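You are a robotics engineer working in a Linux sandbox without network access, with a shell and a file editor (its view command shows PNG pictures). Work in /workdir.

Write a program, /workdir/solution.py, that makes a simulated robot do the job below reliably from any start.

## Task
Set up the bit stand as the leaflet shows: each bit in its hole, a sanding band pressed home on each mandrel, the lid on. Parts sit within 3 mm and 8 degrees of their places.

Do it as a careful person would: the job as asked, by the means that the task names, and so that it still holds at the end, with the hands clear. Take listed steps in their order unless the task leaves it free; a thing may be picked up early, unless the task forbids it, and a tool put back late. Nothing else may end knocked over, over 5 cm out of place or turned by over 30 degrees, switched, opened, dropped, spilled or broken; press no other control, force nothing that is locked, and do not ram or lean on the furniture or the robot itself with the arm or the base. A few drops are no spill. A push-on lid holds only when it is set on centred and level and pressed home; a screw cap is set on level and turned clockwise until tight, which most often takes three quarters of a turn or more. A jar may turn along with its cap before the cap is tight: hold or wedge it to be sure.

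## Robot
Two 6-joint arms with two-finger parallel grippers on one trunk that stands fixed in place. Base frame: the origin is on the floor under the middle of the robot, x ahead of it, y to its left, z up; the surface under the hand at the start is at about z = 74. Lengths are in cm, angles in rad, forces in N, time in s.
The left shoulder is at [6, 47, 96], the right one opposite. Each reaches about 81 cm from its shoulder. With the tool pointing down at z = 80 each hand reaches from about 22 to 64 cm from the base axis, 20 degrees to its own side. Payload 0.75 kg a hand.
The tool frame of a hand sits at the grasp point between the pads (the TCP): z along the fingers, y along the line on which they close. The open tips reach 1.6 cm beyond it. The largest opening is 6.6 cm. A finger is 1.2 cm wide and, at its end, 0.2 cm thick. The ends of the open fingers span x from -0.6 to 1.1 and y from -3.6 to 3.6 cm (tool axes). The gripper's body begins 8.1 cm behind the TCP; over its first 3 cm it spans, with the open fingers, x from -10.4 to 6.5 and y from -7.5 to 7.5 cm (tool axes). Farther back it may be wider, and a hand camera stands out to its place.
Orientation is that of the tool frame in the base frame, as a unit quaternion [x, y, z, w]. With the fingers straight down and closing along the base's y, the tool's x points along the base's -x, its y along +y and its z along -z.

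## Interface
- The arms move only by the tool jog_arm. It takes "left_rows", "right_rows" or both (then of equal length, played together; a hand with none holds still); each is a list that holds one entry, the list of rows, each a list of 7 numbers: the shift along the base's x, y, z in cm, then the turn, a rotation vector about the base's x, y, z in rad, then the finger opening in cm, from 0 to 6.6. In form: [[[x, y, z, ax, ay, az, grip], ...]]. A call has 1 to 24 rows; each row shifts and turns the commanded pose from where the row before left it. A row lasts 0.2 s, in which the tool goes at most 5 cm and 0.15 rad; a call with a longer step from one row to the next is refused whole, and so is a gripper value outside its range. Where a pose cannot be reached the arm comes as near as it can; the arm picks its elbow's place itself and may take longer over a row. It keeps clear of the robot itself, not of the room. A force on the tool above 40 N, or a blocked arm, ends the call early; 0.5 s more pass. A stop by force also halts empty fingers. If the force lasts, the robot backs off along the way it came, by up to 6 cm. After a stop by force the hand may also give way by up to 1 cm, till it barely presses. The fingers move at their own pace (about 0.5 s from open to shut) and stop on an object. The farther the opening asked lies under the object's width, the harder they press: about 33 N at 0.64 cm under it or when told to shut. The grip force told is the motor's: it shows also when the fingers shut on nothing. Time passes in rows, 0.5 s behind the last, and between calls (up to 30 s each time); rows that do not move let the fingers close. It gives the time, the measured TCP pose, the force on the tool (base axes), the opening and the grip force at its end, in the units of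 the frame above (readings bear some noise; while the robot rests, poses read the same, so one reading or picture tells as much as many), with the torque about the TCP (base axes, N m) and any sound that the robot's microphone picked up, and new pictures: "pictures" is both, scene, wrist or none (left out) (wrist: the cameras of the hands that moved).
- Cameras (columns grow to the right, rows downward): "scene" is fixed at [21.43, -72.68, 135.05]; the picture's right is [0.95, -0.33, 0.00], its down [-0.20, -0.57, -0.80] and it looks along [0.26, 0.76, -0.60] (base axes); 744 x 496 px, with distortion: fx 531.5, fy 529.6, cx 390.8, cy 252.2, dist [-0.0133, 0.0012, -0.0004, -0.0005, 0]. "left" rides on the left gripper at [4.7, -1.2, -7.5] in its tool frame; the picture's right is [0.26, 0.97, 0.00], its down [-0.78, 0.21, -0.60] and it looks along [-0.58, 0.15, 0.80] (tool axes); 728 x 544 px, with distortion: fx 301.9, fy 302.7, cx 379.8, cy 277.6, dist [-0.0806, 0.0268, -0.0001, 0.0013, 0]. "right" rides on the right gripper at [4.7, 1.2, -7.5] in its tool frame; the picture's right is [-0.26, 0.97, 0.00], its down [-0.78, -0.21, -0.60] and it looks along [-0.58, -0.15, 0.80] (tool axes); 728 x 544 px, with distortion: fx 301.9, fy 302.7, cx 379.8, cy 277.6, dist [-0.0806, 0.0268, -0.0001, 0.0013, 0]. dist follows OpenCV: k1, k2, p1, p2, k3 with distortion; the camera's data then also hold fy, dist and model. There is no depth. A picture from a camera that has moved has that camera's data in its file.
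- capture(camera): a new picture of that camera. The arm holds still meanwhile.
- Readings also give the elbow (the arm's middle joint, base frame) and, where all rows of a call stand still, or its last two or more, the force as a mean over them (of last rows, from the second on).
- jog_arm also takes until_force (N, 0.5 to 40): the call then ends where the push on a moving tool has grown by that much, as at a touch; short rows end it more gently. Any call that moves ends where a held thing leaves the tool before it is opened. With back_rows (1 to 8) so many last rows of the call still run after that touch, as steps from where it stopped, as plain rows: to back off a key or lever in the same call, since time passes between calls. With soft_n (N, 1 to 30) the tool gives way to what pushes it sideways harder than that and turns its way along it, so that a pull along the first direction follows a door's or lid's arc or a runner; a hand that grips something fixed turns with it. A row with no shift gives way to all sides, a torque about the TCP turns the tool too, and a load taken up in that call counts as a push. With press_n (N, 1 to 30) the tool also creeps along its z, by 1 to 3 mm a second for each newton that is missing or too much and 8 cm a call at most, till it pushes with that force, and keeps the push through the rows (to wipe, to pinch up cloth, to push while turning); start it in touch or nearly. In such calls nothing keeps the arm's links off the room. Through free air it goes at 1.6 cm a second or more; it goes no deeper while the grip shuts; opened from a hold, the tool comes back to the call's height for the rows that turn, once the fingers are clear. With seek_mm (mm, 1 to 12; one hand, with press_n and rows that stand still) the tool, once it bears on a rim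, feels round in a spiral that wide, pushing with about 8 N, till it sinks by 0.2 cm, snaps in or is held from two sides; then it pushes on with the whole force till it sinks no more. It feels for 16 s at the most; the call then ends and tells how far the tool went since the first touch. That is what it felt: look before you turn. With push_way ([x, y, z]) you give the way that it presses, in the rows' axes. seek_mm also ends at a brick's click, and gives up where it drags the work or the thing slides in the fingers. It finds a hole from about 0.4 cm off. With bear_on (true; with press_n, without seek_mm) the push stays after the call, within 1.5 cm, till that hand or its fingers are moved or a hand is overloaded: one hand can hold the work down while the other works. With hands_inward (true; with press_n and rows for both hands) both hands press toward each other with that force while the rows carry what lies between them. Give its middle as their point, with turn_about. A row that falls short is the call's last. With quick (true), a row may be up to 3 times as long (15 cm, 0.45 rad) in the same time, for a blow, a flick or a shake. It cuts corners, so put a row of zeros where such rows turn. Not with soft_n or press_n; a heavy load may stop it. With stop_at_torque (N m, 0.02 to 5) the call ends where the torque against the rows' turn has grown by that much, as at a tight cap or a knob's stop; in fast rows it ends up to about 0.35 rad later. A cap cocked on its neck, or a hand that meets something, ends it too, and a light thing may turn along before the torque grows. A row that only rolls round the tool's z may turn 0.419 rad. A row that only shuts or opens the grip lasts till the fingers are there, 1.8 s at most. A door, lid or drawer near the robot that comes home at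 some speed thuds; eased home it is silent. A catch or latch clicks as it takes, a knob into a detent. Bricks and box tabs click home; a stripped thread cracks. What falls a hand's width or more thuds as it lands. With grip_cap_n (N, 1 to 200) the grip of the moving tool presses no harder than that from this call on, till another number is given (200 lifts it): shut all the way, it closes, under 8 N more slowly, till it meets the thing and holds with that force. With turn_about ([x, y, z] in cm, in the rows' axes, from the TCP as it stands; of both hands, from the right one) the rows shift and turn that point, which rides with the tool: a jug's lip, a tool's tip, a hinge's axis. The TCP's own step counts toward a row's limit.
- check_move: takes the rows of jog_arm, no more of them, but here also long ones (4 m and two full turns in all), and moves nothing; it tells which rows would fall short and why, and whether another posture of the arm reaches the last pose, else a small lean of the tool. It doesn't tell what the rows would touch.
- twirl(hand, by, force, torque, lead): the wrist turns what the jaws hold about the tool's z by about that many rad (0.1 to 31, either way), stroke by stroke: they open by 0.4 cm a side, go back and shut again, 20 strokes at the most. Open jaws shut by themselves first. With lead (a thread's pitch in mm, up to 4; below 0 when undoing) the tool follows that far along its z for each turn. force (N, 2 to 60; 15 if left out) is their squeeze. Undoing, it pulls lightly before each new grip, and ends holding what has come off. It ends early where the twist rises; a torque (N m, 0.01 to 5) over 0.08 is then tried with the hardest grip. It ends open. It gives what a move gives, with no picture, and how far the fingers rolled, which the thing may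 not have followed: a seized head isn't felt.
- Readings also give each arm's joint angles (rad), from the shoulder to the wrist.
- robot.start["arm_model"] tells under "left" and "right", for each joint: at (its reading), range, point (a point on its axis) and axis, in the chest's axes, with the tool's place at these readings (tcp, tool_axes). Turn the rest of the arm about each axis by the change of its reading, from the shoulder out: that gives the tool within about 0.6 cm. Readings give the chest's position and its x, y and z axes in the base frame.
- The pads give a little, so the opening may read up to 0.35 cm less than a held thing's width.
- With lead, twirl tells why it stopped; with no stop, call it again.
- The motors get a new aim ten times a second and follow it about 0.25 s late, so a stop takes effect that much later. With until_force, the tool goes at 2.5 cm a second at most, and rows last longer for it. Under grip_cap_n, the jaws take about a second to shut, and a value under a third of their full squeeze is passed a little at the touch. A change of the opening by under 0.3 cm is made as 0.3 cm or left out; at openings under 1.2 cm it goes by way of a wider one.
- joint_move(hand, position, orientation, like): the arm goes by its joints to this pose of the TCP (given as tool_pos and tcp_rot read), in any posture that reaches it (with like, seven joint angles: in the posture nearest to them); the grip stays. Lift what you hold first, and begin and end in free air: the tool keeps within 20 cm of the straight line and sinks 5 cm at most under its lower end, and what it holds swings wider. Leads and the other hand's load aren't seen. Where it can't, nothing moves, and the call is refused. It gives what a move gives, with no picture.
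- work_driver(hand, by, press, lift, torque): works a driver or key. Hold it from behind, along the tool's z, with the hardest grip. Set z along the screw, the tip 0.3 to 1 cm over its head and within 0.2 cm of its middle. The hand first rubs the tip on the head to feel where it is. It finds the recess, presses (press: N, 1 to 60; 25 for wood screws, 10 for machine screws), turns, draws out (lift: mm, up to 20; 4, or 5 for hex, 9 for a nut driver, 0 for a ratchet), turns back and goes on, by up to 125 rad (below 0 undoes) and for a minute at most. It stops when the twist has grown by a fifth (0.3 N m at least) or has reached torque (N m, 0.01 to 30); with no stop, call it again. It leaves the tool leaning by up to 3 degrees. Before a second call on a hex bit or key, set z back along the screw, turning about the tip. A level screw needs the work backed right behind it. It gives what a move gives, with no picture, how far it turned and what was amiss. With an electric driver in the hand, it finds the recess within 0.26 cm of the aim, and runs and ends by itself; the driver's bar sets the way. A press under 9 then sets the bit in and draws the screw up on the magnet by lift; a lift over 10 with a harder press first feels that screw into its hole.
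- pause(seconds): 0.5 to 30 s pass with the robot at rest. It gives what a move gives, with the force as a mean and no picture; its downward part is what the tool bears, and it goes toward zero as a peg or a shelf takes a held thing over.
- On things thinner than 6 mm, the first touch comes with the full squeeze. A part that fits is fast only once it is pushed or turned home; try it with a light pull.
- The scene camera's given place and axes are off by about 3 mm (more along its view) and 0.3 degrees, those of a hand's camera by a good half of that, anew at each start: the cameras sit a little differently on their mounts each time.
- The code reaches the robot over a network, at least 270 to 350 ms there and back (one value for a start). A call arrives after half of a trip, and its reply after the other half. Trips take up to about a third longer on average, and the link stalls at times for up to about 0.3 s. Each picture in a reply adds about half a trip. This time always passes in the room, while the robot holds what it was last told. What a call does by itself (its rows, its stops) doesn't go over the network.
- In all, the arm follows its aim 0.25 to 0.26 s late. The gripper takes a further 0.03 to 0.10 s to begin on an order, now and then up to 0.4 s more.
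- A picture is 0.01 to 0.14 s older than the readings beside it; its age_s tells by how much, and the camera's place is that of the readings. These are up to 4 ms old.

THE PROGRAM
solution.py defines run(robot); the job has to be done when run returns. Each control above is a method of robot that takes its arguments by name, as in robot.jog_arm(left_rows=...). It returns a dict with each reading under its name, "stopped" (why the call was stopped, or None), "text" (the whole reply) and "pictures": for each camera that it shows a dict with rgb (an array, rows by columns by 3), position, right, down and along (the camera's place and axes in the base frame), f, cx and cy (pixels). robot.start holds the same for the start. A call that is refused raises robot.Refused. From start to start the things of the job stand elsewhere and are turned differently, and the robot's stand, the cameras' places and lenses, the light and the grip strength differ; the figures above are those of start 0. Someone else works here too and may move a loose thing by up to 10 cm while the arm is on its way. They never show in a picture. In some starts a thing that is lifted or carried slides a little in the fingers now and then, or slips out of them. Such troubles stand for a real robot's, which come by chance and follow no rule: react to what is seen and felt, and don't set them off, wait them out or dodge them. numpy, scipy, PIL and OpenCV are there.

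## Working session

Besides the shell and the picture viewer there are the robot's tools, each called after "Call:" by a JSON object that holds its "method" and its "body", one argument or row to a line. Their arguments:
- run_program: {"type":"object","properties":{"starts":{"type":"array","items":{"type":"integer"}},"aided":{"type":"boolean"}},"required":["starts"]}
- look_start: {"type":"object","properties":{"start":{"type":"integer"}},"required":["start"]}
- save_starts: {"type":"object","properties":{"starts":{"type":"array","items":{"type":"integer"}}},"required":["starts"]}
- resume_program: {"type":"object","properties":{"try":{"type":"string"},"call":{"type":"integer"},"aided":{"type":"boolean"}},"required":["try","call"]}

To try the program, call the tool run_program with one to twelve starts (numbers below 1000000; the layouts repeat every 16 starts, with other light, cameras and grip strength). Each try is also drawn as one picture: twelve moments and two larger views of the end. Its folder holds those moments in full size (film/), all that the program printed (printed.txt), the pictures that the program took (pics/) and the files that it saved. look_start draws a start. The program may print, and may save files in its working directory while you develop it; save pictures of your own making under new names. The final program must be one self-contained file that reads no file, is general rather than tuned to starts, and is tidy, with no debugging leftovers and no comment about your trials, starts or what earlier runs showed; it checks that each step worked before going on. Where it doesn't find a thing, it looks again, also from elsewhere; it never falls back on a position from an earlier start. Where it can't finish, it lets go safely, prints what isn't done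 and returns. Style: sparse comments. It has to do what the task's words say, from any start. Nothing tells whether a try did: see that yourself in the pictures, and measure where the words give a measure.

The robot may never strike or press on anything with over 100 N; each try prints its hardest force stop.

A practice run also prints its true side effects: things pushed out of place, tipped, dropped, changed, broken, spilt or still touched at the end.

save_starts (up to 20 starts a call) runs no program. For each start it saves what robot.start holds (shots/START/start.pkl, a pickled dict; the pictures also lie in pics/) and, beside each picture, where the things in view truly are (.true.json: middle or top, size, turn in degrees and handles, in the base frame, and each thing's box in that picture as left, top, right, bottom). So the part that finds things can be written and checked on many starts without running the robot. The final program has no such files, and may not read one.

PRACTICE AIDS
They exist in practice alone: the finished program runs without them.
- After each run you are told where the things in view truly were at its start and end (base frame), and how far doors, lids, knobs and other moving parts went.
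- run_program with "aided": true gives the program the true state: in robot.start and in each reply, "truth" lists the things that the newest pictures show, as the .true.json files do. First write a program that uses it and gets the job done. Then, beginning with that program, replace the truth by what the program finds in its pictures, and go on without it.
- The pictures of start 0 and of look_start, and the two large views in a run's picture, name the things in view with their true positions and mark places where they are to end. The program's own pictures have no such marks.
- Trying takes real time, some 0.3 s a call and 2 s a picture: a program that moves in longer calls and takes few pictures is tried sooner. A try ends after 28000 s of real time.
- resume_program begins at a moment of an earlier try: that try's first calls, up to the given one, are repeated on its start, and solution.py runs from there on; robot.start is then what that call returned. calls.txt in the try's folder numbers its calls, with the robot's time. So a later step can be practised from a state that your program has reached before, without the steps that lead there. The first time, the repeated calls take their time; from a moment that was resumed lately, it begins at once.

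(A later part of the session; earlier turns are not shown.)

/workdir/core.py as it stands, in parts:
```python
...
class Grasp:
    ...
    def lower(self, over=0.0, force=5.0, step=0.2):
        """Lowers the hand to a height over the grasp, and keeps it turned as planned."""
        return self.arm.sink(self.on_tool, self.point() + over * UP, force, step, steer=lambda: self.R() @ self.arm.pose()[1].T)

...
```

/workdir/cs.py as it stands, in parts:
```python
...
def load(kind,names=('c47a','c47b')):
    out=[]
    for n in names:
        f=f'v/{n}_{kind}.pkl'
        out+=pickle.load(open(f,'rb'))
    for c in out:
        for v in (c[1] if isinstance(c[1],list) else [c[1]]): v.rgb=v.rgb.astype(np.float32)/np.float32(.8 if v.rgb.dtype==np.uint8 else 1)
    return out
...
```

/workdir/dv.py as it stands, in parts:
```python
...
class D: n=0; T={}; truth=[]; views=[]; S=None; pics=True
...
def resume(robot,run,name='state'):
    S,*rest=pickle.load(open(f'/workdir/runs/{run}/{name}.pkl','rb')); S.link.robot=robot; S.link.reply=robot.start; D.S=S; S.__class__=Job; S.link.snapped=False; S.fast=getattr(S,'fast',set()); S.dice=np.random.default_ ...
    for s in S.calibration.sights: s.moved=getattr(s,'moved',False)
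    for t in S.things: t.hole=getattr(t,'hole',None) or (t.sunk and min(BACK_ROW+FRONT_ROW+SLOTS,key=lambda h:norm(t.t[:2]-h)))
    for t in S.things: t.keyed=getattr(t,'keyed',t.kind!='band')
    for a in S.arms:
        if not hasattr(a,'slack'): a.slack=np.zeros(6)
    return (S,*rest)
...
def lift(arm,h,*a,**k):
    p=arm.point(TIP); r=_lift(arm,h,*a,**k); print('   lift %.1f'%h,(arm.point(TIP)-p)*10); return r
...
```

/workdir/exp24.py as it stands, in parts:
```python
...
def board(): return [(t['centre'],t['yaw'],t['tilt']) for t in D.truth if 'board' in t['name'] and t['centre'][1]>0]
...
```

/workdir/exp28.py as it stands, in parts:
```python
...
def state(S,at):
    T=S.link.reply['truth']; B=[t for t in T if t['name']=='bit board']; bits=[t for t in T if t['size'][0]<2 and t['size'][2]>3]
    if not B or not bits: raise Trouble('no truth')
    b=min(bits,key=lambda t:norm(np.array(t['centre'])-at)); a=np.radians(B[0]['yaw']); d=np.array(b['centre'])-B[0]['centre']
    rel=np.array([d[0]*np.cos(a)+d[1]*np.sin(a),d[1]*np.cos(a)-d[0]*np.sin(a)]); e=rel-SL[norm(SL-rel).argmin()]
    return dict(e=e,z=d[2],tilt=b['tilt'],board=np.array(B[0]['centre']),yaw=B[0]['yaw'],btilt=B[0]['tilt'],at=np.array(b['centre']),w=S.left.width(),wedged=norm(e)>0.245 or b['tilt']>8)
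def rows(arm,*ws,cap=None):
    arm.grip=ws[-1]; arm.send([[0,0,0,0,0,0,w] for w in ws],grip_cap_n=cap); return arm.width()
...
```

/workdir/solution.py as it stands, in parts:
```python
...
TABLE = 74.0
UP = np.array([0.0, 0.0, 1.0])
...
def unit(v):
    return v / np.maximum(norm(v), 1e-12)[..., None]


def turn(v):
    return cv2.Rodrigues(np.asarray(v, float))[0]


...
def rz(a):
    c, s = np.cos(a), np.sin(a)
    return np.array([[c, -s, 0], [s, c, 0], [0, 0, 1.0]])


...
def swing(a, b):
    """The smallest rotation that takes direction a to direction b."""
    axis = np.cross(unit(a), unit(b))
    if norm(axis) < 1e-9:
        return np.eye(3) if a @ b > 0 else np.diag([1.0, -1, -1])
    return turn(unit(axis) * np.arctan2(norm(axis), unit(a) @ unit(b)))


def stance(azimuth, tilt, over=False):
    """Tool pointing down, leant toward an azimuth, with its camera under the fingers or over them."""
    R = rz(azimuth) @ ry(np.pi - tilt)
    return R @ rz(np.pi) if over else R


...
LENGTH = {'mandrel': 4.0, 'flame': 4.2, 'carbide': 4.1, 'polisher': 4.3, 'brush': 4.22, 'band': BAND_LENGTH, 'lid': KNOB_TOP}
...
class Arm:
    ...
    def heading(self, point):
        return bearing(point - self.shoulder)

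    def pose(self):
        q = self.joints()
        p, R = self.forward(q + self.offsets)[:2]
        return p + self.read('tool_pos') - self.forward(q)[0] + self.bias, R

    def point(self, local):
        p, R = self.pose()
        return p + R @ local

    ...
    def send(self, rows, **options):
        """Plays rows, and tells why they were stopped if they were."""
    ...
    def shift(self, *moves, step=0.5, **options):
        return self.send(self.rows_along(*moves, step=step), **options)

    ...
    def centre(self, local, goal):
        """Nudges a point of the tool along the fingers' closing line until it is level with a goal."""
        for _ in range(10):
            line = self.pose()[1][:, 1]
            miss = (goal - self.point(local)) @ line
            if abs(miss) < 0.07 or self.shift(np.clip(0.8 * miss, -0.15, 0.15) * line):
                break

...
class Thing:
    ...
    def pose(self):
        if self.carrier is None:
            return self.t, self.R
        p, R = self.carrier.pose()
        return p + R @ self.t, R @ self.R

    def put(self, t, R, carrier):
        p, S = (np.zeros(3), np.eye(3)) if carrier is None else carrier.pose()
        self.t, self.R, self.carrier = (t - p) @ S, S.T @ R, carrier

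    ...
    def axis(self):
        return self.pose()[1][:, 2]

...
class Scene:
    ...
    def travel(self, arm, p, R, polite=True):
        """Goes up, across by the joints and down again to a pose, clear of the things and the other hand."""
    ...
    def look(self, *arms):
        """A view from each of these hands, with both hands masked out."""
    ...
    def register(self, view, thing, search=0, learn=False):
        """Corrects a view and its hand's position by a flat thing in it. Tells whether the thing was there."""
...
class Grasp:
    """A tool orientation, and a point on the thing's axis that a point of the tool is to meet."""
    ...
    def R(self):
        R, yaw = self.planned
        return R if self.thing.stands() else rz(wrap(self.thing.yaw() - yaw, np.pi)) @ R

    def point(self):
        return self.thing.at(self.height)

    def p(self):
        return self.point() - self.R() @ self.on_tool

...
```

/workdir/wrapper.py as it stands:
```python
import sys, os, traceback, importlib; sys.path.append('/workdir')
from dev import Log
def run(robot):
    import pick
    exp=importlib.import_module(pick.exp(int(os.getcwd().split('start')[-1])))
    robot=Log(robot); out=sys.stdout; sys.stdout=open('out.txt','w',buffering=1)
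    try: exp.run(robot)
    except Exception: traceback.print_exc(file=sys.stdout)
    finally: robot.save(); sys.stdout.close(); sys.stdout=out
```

```bash
cd /workdir && for s in 1 5 6; do echo "--- $s"; sed -n '/=====/,/RESULT/p' runs/068_start$s/out.txt | grep "=====\|  T \|Trying\|offset\|chose\|STOP\|ROCK" | grep -v "T climb" | awk '/T lift/ && last ~ /T lift|offset|chose|Trying/ {next} {print; last=$0}' | sed 's/board//; s/roll //; s/  */ /g' | cut -c1-105 | head -62; done
```

```text
--- 1
===== carbide closings 6 #4
 T wedged w2.0 e[-0.26 0.2 ] z1.8 tilt2 [53.7 30. 75.2] -95.0 0 0.006 call 212
 chose carbide left direct tilt 0.28 open 2.0 at [51.51 35.44 75. ] call 213
 offset carbide [1.13 1.35 0.26] 0.61 #5
 offset carbide [1.73 1.33 0.29] 0.75 #6
 offset carbide [1.82 1.23 0.37] 0.69 #7
 T set_grip w0.64 e[-0.19 0.1 ] z1.8 tilt1 [53.5 30.1 75.2] -98.0 0 0.001 call 233
 T set_grip w2.0 e[-0.25 0.19] z1.8 tilt0 [53.2 30. 75.2] -102.0 0 0.000 call 234
 T lift w2.0 e[-0.25 0.19] z1.8 tilt0 [53.2 30. 75.2] -102.0 0 -0.006 call 240
Trying again: the fingers got no good hold of the carbide.
 chose carbide left direct tilt 0.28 open 2.0 at [51.85 35.73 75.04] call 251
 offset carbide [1.91 1.6 0.4 ] 0.75 #9
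 offset carbide [1.94 1.47 0.79] 0.87 #10
 offset carbide [1.28 1.16 1.47] 0.74 #11
 T set_grip w0.64 e[-0.14 0.21] z1.8 tilt1 [53.3 30.4 75.2] -103.0 0 0.006 call 272
 T set_grip w0.64 e[-0.12 0.2 ] z1.8 tilt1 [52.8 30.3 75.2] -111.0 0 0.006 call 273
 STOP stopped in row 1 (left hand): the held thing left the tool; the commanded pose is now the measured 
 T set_grip w0.0 e[-0.23 0.15] z1.8 tilt2 [53.1 30.1 75.2] -113.0 0 -0.001 call 274
 T set_grip w2.0 e[-0.23 0.15] z1.8 tilt1 [53.1 30.1 75.2] -113.0 0 -0.002 call 275
 T lift w2.0 e[-0.23 0.15] z1.8 tilt1 [53.1 30.1 75.2] -113.0 0 -0.008 call 280
Trying again: the fingers got no good hold of the carbide.
 chose carbide left direct tilt 0.28 open 2.0 at [52.78 35.75 75.15] call 290
 offset carbide [1.63 0.97 0.18] 0.79 #13
 offset carbide [1.54 0.42 0.46] 0.70 #14
 offset carbide [1.54 0.27 0.45] 0.56 #15
 T set_grip w0.64 e[-0.21 0.17] z1.7 tilt1 [53.3 30.5 75.3] -109.0 0 -0.002 call 312
 T set_grip w0.64 e[-0.22 0.18] z1.8 tilt1 [53.4 30.7 75.2] -105.0 0 -0.002 call 313
 T set_grip w0.56 e[-0.13 0.11] z1.8 tilt2 [53.4 31. 75.2] -102.0 0 -0.005 call 314
 STOP stopped in row 1 (left hand): the held thing left the tool; the commanded pose is now the measured 
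 T lift w0.0 e[-0.12 0.21] z1.8 tilt1 [53.1 31.6 75.2] -97.0 0 -0.022 call 320
Trying again: the carbide has slipped out of the fingers.
 chose carbide left direct tilt 0.28 open 2.0 at [51.09 37.07 75. ] call 333
 offset carbide [1.04 1.48 0.37] 0.71 #19
 offset carbide [1.46 1.38 0.38] 0.88 #20
 offset carbide [1.13 0.99 0.98] 0.66 #21
 T set_grip w0.64 e[-0.19 0.2 ] z1.7 tilt1 [53. 31.8 75.3] -99.0 0 0.002 call 355
 T set_grip w0.64 e[-0.15 0.21] z1.9 tilt0 [52.6 31.9 75.2] -102.0 0 0.002 call 356
 T set_grip w0.64 e[-0.14 0.19] z1.8 tilt1 [51.6 31.9 75.2] -114.0 0 0.003 call 357
 T lift w0.48 e[-0.29 0.21] z1.8 tilt0 [51.1 32. 75.3] -121.0 1 0.003 call 361
 STOP stopped in row 1 (left hand): the held thing left the tool; the commanded pose is now the measured 
Trying again: the carbide has slipped out of the fingers.
 chose carbide left direct tilt 0.36 open 2.0 at [51.94 37.62 75. ] call 377
 offset carbide [3.43 2.7 1.62] 0.50 #25
 offset carbide [3.47 3.12 1.55] 0.45 #26
 offset carbide [4.46 1.84 3.4 ] 0.44 #27
 offset carbide [3.38 2.43 1.28] 0.47 #28
 STOP stopped in row 3 (left hand): the held thing left the tool; the commanded pose is now the measured 
 T set_grip w0.0 e[-0.38 0.03] z1.7 tilt12 [51.6 32.3 75.2] -127.0 0 0.001 call 415
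 T set_grip w0.0 e[-0.38 0.03] z1.7 tilt12 [51.6 32.3 75.2] -127.0 0 0.002 call 416
 T set_grip w0.0 e[-0.38 0.03] z1.7 tilt12 [51.6 32.3 75.2] -127.0 0 0.002 call 417
 T set_grip w1.96 e[-0.16 0.07] z1.8 tilt5 [52.1 32.9 75.2] -130.0 0 -0.005 call 418
 T lift w2.0 e[-0.13 -0.02] z1.8 tilt4 [52.1 32.9 75.2] -131.0 0 0.000 call 424
Trying again: the fingers got no good hold of the carbide.
 chose carbide left direct tilt 0.52 open 2.0 at [53.76 38.39 75.13] call 436
 offset carbide [0.9 0.77 0.46] 0.86 #31
 offset carbide [0.93 0.78 0.23] 0.82 #32
 offset carbide [1.08 0.98 0.06] 0.83 #33
 T set_grip w0.56 e[-0.13 -0.02] z1.8 tilt3 [52.1 32.9 75.2] -131.0 0 -0.001 call 460
 T set_grip w0.56 e[-0.13 -0.02] z1.8 tilt3 [52.1 32.9 75.2] -131.0 0 -0.002 call 461
 T set_grip w0.52 e[-0.13 -0.02] z1.8 tilt3 [52.1 32.9 75.2] -131.0 0 0.002 call 462
 T lift w0.52 e[-0.1 -0. ] z2.1 tilt5 [52.1 32.9 75.6] -130.0 3 0.016 call 468
 ROCK 0.52
--- 5
===== carbide closings 5 #6
 T wedged w2.0 e[-0.2 0.2] z1.7 tilt19 [49.9 25.9 75.2] -76.0 0 0.010 call 505
 chose carbide left direct tilt 0.44 open 2.0 at [46.59 30.83 75. ] call 506
 offset carbide [-0.77 -0.72 -0.34] 0.44 #7
 offset carbide [-0.56 4.78 1.83] 0.48 #8
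 offset carbide [0.01 4.03 1.2 ] 0.40 #9
 T set_grip w0.0 e[-0.19 0.22] z1.7 tilt19 [50.2 25.9 75.2] -78.0 0 -0.003 call 527
 T set_grip w0.0 e[-0.19 0.22] z1.7 tilt20 [50.2 25.9 75.2] -78.0 0 -0.003 call 528
 T set_grip w0.0 e[-0.19 0.22] z1.7 tilt20 [50.2 25.9 75.2] -78.0 0 -0.003 call 529
 T set_grip w2.0 e[-0.19 0.22] z1.7 tilt20 [50.2 25.9 75.2] -78.0 0 -0.002 call 530
 T lift w2.0 e[-0.19 0.22] z1.7 tilt20 [50.2 25.9 75.2] -78.0 0 -0.003 call 537
Trying again: the fingers got no good hold of the carbide.
 chose carbide left direct tilt 0.52 open 2.0 at [46.81 31.29 75.12] call 550
 offset carbide [0.33 4.86 2.19] 0.54 #12
 offset carbide [-0.16 4.37 1.36] 0.47 #13
 offset carbide [-0.86 3.57 0.88] 0.44 #14
 T set_grip w0.0 e[ 0.05 -0.1 ] z1.8 tilt8 [50.7 25.8 75.2] -80.0 0 -0.011 call 571
 T set_grip w0.0 e[ 0.11 -0.1 ] z1.8 tilt8 [50.8 25.9 75.2] -81.0 0 -0.010 call 572
 T set_grip w0.0 e[ 0.11 -0.1 ] z1.8 tilt8 [50.8 25.9 75.2] -81.0 0 -0.010 call 573
 T set_grip w2.0 e[ 0.11 -0.1 ] z1.8 tilt8 [50.8 25.9 75.2] -81.0 0 -0.007 call 574
 T lift w2.0 e[ 0.11 -0.1 ] z1.8 tilt7 [50.8 25.9 75.2] -81.0 0 -0.013 call 579
Trying again: the fingers got no good hold of the carbide.
 chose carbide left direct tilt 0.44 open 2.0 at [47.83 31.07 75. ] call 597
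 offset carbide [0.2 0.91 0.09] 0.49 #20
 offset carbide [ 0.57 0.96 -0.19] 0.50 #21
 offset carbide [-0.28 0.42 0.1 ] 0.64 #22
 offset carbide [-0.42 0.33 0.19] 0.59 #23
 STOP stopped in row 3 (left hand): the held thing left the tool; the commanded pose is now the measured 
 T set_grip w0.0 e[ 0.12 -0.12] z1.8 tilt6 [51.4 26. 75.2] -88.0 0 -0.006 call 640
 T set_grip w0.0 e[ 0.12 -0.12] z1.8 tilt5 [51.4 26. 75.2] -88.0 0 -0.005 call 641
 T set_grip w0.0 e[ 0.12 -0.12] z1.8 tilt5 [51.4 26. 75.2] -88.0 0 -0.005 call 642
 T set_grip w2.0 e[ 0.12 -0.12] z1.8 tilt5 [51.4 26. 75.2] -88.0 0 -0.005 call 643
 T lift w2.0 e[ 0.12 -0.12] z1.8 tilt5 [51.4 26. 75.2] -88.0 0 -0.006 call 649
Trying again: the fingers got no good hold of the carbide.
 chose carbide left direct tilt 0.44 open 2.0 at [49.02 31.49 75.02] call 659
 offset carbide [-0.18 0.15 -0.3 ] 0.42 #25
 offset carbide [ 0.3 -0.02 -0.43] 0.57 #26
 offset carbide [-0.13 -0.24 -0.38] 0.80 #27
 offset carbide [-1.15 -0.59 0.28] 0.78 #28
 offset carbide [-0.72 -0.47 0.01] 0.71 #29
 T set_grip w0.62 e[ 0.1 -0.1] z1.8 tilt4 [51.5 26. 75.2] -90.0 0 -0.002 call 718
 T set_grip w0.62 e[ 0.13 -0.07] z1.7 tilt2 [51.5 26. 75.3] -94.0 0 -0.001 call 719
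 STOP stopped in row 1 (left hand): the held thing left the tool; the commanded pose is now the measured 
 T set_grip w0.05 e[ 0.12 -0.16] z1.8 tilt3 [51.6 26. 75.2] -97.0 0 -0.001 call 720
 T set_grip w1.95 e[ 0.12 -0.16] z1.8 tilt3 [51.6 26. 75.2] -97.0 0 -0.001 call 721
 T lift w1.95 e[ 0.12 -0.16] z1.8 tilt3 [51.6 26. 75.2] -97.0 0 0.001 call 726
Trying again: the fingers got no good hold of the carbide.
 chose carbide left direct tilt 0.36 open 2.0 at [50.04 31.68 75. ] call 736
 offset carbide [-0.83 -0.92 -0.5 ] 0.56 #31
 offset carbide [-0.04 -0.67 -0.71] 0.53 #32
 offset carbide [-0.55 -0.94 -0.22] 0.65 #33
 T set_grip w0.62 e[ 0.22 -0.15] z1.8 tilt2 [51.7 26.5 75.2] -97.0 0 -0.003 call 760
 T set_grip w0.61 e[ 0.2 -0.22] z1.8 tilt1 [51.5 26.4 75.2] -105.0 0 -0.001 call 761
 T set_grip w0.57 e[ 0.19 -0.12] z1.9 tilt1 [51.4 26.4 75.2] -107.0 0 -0.002 call 762
 STOP stopped in row 1 (left hand): the held thing left the tool; the commanded pose is now the measured 
 T lift w0.0 e[ 0.15 -0.23] z1.8 tilt2 [51.5 26.3 75.2] -113.0 0 -0.000 call 766
Trying again: the carbide has slipped out of the fingers.
 chose carbide left direct tilt 0.28 open 2.0 at [51.62 32.2 75. ] call 781
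 offset carbide [-1.72 -0.87 -1.05] 0.71 #37
 offset carbide [-1.24 -0.74 -1.17] 0.60 #38
 offset carbide [-1.92 -1.16 -0.19] 0.83 #39
 T set_grip w0.64 e[ 0.27 -0.28] z1.8 tilt0 [51.5 26.7 75.2] -117.0 0 0.001 call 802
--- 6
===== carbide closings 50 #3
 T wedged w2.04 e[ 0.21 -0.28] z1.8 tilt1 [52.1 26.6 75.2] -73.0 0 0.004 call 445
 chose carbide left direct tilt 0.44 open 2.0 at [48.55 31.25 75. ] call 446
 offset carbide [-1.75 -1.42 -1.51] 0.59 #4
 offset carbide [-1.56 -1.08 -1.08] 0.61 #5
 offset carbide [-1.97 -1.21 -0.89] 0.72 #6
 T set_grip w0.65 e[ 0.16 -0.32] z1.8 tilt0 [51.9 26.6 75.2] -71.0 0 0.001 call 471
 T set_grip w2.04 e[ 0.03 -0.38] z1.8 tilt0 [51.7 26.5 75.2] -71.0 0 0.003 call 472
 T lift w2.04 e[ 0.03 -0.38] z1.8 tilt0 [51.7 26.5 75.2] -71.0 0 0.011 call 477
Trying again: the fingers got no good hold of the carbide.
 chose carbide left direct tilt 0.44 open 2.0 at [47.74 30.98 74.91] call 487
 offset carbide [-1.58 -1.54 -1.54] 0.73 #8
 offset carbide [-1.59 -1.7 -0.66] 0.71 #9
 offset carbide [-1.77 -2.03 -0.24] 0.84 #10
 offset carbide [-1.76 -2.04 -0.24] 0.78 #11
 T set_grip w0.65 e[ 0.08 -0.35] z1.8 tilt0 [51.2 26.6 75.2] -73.0 0 0.003 call 529
 T set_grip w0.61 e[ 0.08 -0.35] z1.8 tilt1 [50.7 26.5 75.2] -73.0 0 0.003 call 530
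 T set_grip w0.58 e[ 0.1 -0.35] z1.8 tilt1 [50.3 26.3 75.2] -78.0 0 0.004 call 531
 STOP stopped in row 1 (left hand): the held thing left the tool; the commanded pose is now the measured 
 T lift w0.0 e[ 0.13 -0.38] z1.8 tilt0 [49.4 26.2 75.2] -77.0 0 0.007 call 533
Trying again: the carbide has slipped out of the fingers.
```

```bash
cd /workdir && cat > exp30.py <<'E'
from dv import *
from exp28 import state, rows
import os,json
class Lab:
    def __init__(s,S,bit,at): s.S,s.bit,s.at,s.arm=S,bit,at,S.left; s.off=np.zeros(3); s.L=LENGTH[bit.kind]
    def st(s): q=state(s.S,s.at); s.at=q['at']; return q
    def tell(s,tag):
        q=s.st(); p,R=s.arm.pose(); print(f"T {tag} w{q['w']} e{q['e']} z{q['z']:.1f} t{q['tilt']} B{q['board']} {q['yaw']:.0f} {q['btilt']} in{(q['at']+s.off-p)@R}",'STOP' if s.S.link.reply['stopped'] else ''); return q
    def follow(s):
        q=s.st(); d=rz(np.radians(q['yaw']))@np.r_[q['e'],0]; R=turn(np.radians(q['tilt'])*unit(np.cross(UP,d))) if q['tilt']>5 else np.eye(3)
        s.bit.put(q['at']+s.off-s.L/2*R[:,2],R,None); return q,d
    def reach(s,az,tilt,h,x=0.35,along=False,opening=1.8):
        S,arm=s.S,s.arm; q,d=s.follow(); R=stance(az,tilt)
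        if along: R=swing(UP,s.bit.axis())@R
        g=Grasp(arm,s.bit,R,h,[x,0,1.55],opening,0); arm.grip=opening
        S.board.put(np.r_[q['board'][:2],TABLE],rz(np.radians(q['yaw'])),None)
        S.travel(arm,g.p()+5*UP,R); S.register(S.look(arm)[0],S.board,14); s.off=(S.board.at(1.2)-q['board'])*[1,1,0]; s.follow()
        g.lower(2.2,step=0.3); S.register(S.look(arm)[0],S.board,8); s.follow(); g.lower(); s.follow(); arm.centre(g.on_tool,g.point()); s.tell('reached'); return g
    def snatch(s,cap,wait=2,n=3,dz=1.0):
        s.arm.grip=0; s.arm.send([[0,0,0,0,0,0,0]]*wait+[[0,0,dz,0,0,0,0]]*n,grip_cap_n=cap); q=s.tell(f'snatch {cap}')
        for k in range(4):
            if q['z']>3.1 or q['w']<0.15: break
            s.arm.send([[0,0,0.5*(k<2),0,0,0,0]]); q=s.tell(' hold')
        return q['z']>3.1 and q['w']>0.15
    def leave(s):
        if s.st()['btilt']>0: s.arm.shift(-3*UP); s.tell('down')
        rows(s.arm,1.8,cap=200); s.arm.lift(4); return s.tell('left')
def run(robot):
    cfg=json.load(open('/workdir/cfg.json')); D.pics=False
    S,bit,at,_=resume(robot,cfg['run'],cfg['w']); lab=Lab(S,bit,at); arm=S.left; lab.tell('start')
    for tilt,h,cap,along in cfg['trials']:
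        print('T ---',tilt,h,cap,along); lab.reach(arm.heading(lab.at),tilt,h,along=along)
        if lab.snatch(cap): print('T SUCCESS'); return
        if not lab.leave()['wedged']: print('T FREED'); return
E
echo '{"run":"068_start1","w":"w0","trials":[[0.15,2.1,200,0],[0.15,2.1,12,0],[0.15,2.1,5,0],[0.3,2.3,24,0]]}' > cfg.json
echo "def exp(s): return 'exp30'" > pick.py; cp wrapper.py solution.py
```

```text
(no output)
```

Call:
{"method": "resume_program", "body": {
  "try": "068_start1",
  "call": 212,
  "aided": true
}}

```text
start 1: the program ran to its end; ended at 507 s after 37 calls; force stops 1, the hardest at 40 N; side effects: none; picture: runs/069_start1/film.png
truly, at the start (base frame, cm): bit stand base middle [45.7, 3.4, 75.3], turned 119.0 degrees; ceramic flame bit middle [52.6, 30.5, 77.1], turned -84.0 degrees; carbide barrel bit middle [47.8, 37.2, 77.0], turned -84.0 degrees; silicone polisher bit middle [48.9, 26.5, 77.2], turned -84.0 degrees; nylon brush bit middle [52.1, 34.1, 77.1], turned -84.0 degrees; band mandrel middle [48.2, 33.6, 77.0], turned -84.0 degrees; band mandrel middle [48.6, 30.1, 77.0], turned -84.0 degrees; band mandrel middle [51.8, 37.6, 77.0], turned -84.0 degrees; band mandrel middle [53.0, 26.9, 77.0], turned -84.0 degrees; bit stand lid middle [53.6, -24.8, 77.7], turned 75.0 degrees; brown sanding band middle [57.4, -7.3, 74.4], turned 48.0 degrees; yellow sanding band middle [45.9, -9.4, 74.4], turned 26.0 degrees; pink sanding band middle [33.9, -7.6, 74.4], turned -2.0 degrees; blue sanding band middle [30.9, -34.2, 74.4], turned -70.0 degrees; band board middle [51.0, -21.8, 74.6], turned -90.0 degrees; bit board middle [50.4, 32.1, 75.2], turned -84.0 degrees
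truly, at the end (base frame, cm): bit stand base middle [45.7, 3.4, 75.3], turned 119.0 degrees; ceramic flame bit middle [58.2, 31.8, 77.1], turned -22.0 degrees; carbide barrel bit middle [51.2, 35.9, 77.0], turned -53.0 degrees; silicone polisher bit middle [56.7, 26.7, 77.2], turned -36.0 degrees; nylon brush bit middle [56.4, 34.9, 77.1], turned -35.0 degrees; band mandrel middle [53.0, 32.9, 77.0], turned -63.0 degrees; band mandrel middle [54.8, 29.7, 77.0], turned -36.0 degrees; band mandrel middle [54.5, 37.9, 77.0], turned -67.0 degrees; band mandrel middle [60.1, 28.7, 77.0], turned 8.0 degrees; bit stand lid middle [53.6, -24.8, 77.7], turned 75.0 degrees; brown sanding band middle [57.4, -7.3, 74.4], turned 48.0 degrees; yellow sanding band middle [45.9, -9.4, 74.4], turned 26.0 degrees; pink sanding band middle [33.9, -7.6, 74.4], turned -2.0 degrees; blue sanding band middle [30.9, -34.2, 74.4], turned -70.0 degrees; bit board middle [55.6, 32.3, 75.2], turned -59.0 degrees; band board middle [51.0, -21.8, 74.6], turned -90.0 degrees
```

```bash
cd /workdir; grep -h "^T \|Error\|File" $(ls -td runs/*/ | head -1)out.txt | sed 's/  */ /g' | cut -c1-130
```

```text
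T start w2.0 e[-0.26 0.2 ] z1.8 t2 B[53.7 30. 75.2] -95 0 in[-1.98 3.36 21.81] 
T --- 0.15 2.1 200 0
T reached w1.68 e[-0.26 0.2 ] z1.8 t2 B[53.7 30. 75.2] -95 0 in[ 0.26 -0.03 1.49] 
T snatch 200 w0.32 e[-0.05 0.25] z2.3 t6 B[53.6 30.9 76.1] -83 6 in[0.49 0.08 1.17] 
T hold w0.32 e[0.01 0.5 ] z2.4 t9 B[53.5 31.2 76.4] -79 8 in[0.76 0.06 1.19] 
T hold w0.28 e[-0.03 0.47] z2.6 t11 B[53.4 31.4 76.8] -76 11 in[1.23 0.1 1.03] 
T hold w0.28 e[0.04 0.54] z2.7 t11 B[53.5 31.4 76.9] -75 11 in[1.2 0.1 1.07] 
T hold w0.28 e[0.14 0.53] z2.8 t10 B[53.8 31.6 76.9] -71 11 in[1.18 0.06 1.03] 
T down w0.28 e[-0.13 0.23] z2.2 t4 B[55.6 32.1 75.9] -60 4 in[1.16 0.03 1.08] 
T left w1.76 e[0.05 0.08] z1.8 t0 B[55.6 32.3 75.2] -59 0 in[1.86 0.09 6.07] 
T FREED
```

```bash
cd /workdir && ls && wc -l core.py cores/core059.py src/*.py && diff core.py cores/core059.py
```

```text
__pycache__
build.py
cfg.json
ck.py
core.py
core_new.py
cores
cs.py
data.py
dbg.py
dev.py
dump.py
dv.py
e1.py
e2.py
e3.py
e4.py
e5.py
e6.py
e7.py
e8.py
e9.py
ed.py
exp1.py
exp10.py
exp11.py
exp12.py
exp13.py
exp14.py
exp15.py
exp16.py
exp17.py
exp18.py
exp19.py
exp2.py
exp20.py
exp21.py
exp22.py
exp23.py
exp24.py
exp25.py
exp26.py
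exp27.py
exp28.py
exp29.py
exp3.py
exp30.py
exp4.py
exp5.py
exp6.py
exp7.py
exp8.py
exp9.py
geo.py
kin.py
mont.py
old
p1.py
p2.py
pick.py
pics
plot.py
pnp.pkl
replay.py
rr.py
runs
shots
show.py
sm.sh
solution.py
src
start0
sv.py
t1.py
t10.py
t11.py
t12.py
t13.py
t14.py
t15.py
t16.py
t2.py
t20.py
t21.py
t22.py
t23.py
t24.py
t25.py
t26.py
t27.py
t28.py
t29.py
t3.py
t30.py
t31.py
t32.py
t33.py
t34.py
t35.py
t36.py
t37.py
t38.py
t39.py
t4.py
t40.py
t41.py
t42.py
t43.py
t44.py
t45.py
t46.py
t47.py
t48.py
t49.py
t5.py
t50.py
t51.py
t52.py
t53.py
t54.py
t55.py
t56.py
t57.py
t58.py
t59.py
t6.py
t60.py
t61.py
t62.py
t63.py
t64.py
t65.py
t66.py
t67.py
t68.py
t69.py
t7.py
t70.py
t71.py
t72.py
t73.py
t74.py
t75.py
t76.py
t77.py
t8.py
t9.py
u1.py
u10.py
u11.py
u12.py
u13.py
u14.py
u15.py
u16.py
u17.py
u18.py
u19.py
u2.py
u20.py
u21.py
u22.py
u23.py
u24.py
u25.py
u26.py
u27.py
u28.py
u29.py
u3.py
u30.py
u31.py
u32.py
u33.py
u34.py
u35.py
u36.py
u37.py
u38.py
u39.py
u4.py
u40.py
u41.py
u42.py
u43.py
u5.py
u6.py
u7.py
u8.py
u9.py
v
vis.py
wedge.py
wrapper.py
zoom.py
  2212 core.py
  2207 cores/core059.py
    89 src/a_geometry.py
   136 src/b_shapes.py
   165 src/c_view.py
   259 src/d_arm.py
   220 src/e_world.py
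   219 src/f_find.py
   366 src/g_scene.py
   541 src/h_handling.py
   217 src/i_job.py
  6631 total
1489,1492d1488
<     def lower(self, over=0.0, force=5.0, step=0.2):
<         """Lowers the hand to a height over the grasp, and keeps it turned as planned."""
<         return self.arm.sink(self.on_tool, self.point() + over * UP, force, step, steer=lambda: self.R() @ self.arm.pose()[1].T)
< 
1504,1507c1500,1501
<                 azimuth = arm.heading(thing.at(0)) + turned
<                 oblique = thing.on('board') and np.sin(2 * (azimuth - thing.carrier.yaw())) ** 2  # a slot's corners are its weak spots
<                 yield Grasp(arm, thing, stance(azimuth, tilt, inverted), height, [0.42 - 0.12 * inverted, 0, 1.55],
<                             3.2 if thing.kind == 'lid' else 2.0, 0.2 * abs(turned) + 0.6 * abs(tilt - best) + 0.3 * oblique)
---
>                 yield Grasp(arm, thing, stance(arm.heading(thing.at(0)) + turned, tilt, inverted), height, [0.42 - 0.12 * inverted, 0, 1.55],
>                             3.2 if thing.kind == 'lid' else 2.0, 0.2 * abs(turned) + 0.6 * abs(tilt - best))
1658c1652
<             if not grasp.lower(-1.0, 4.0):
---
>             if not arm.sink(grasp.on_tool, grasp.point() - 1.0 * UP, 4.0, step=0.2):
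1671c1665
<             grasp.lower()
---
>             arm.sink(grasp.on_tool, grasp.point(), step=0.2)
1689c1683,1684
<         grasp.lower(thing.model()[1][:, 2].max() + 0.4 - grasp.point()[2] if thing.stands() else 1.1, step=0.3)
---
>         over = (thing.model()[1][:, 2].max() + 0.4 - grasp.point()[2] if thing.stands() else 1.1) * UP
>         arm.sink(grasp.on_tool, grasp.point() + over, step=0.3)
```

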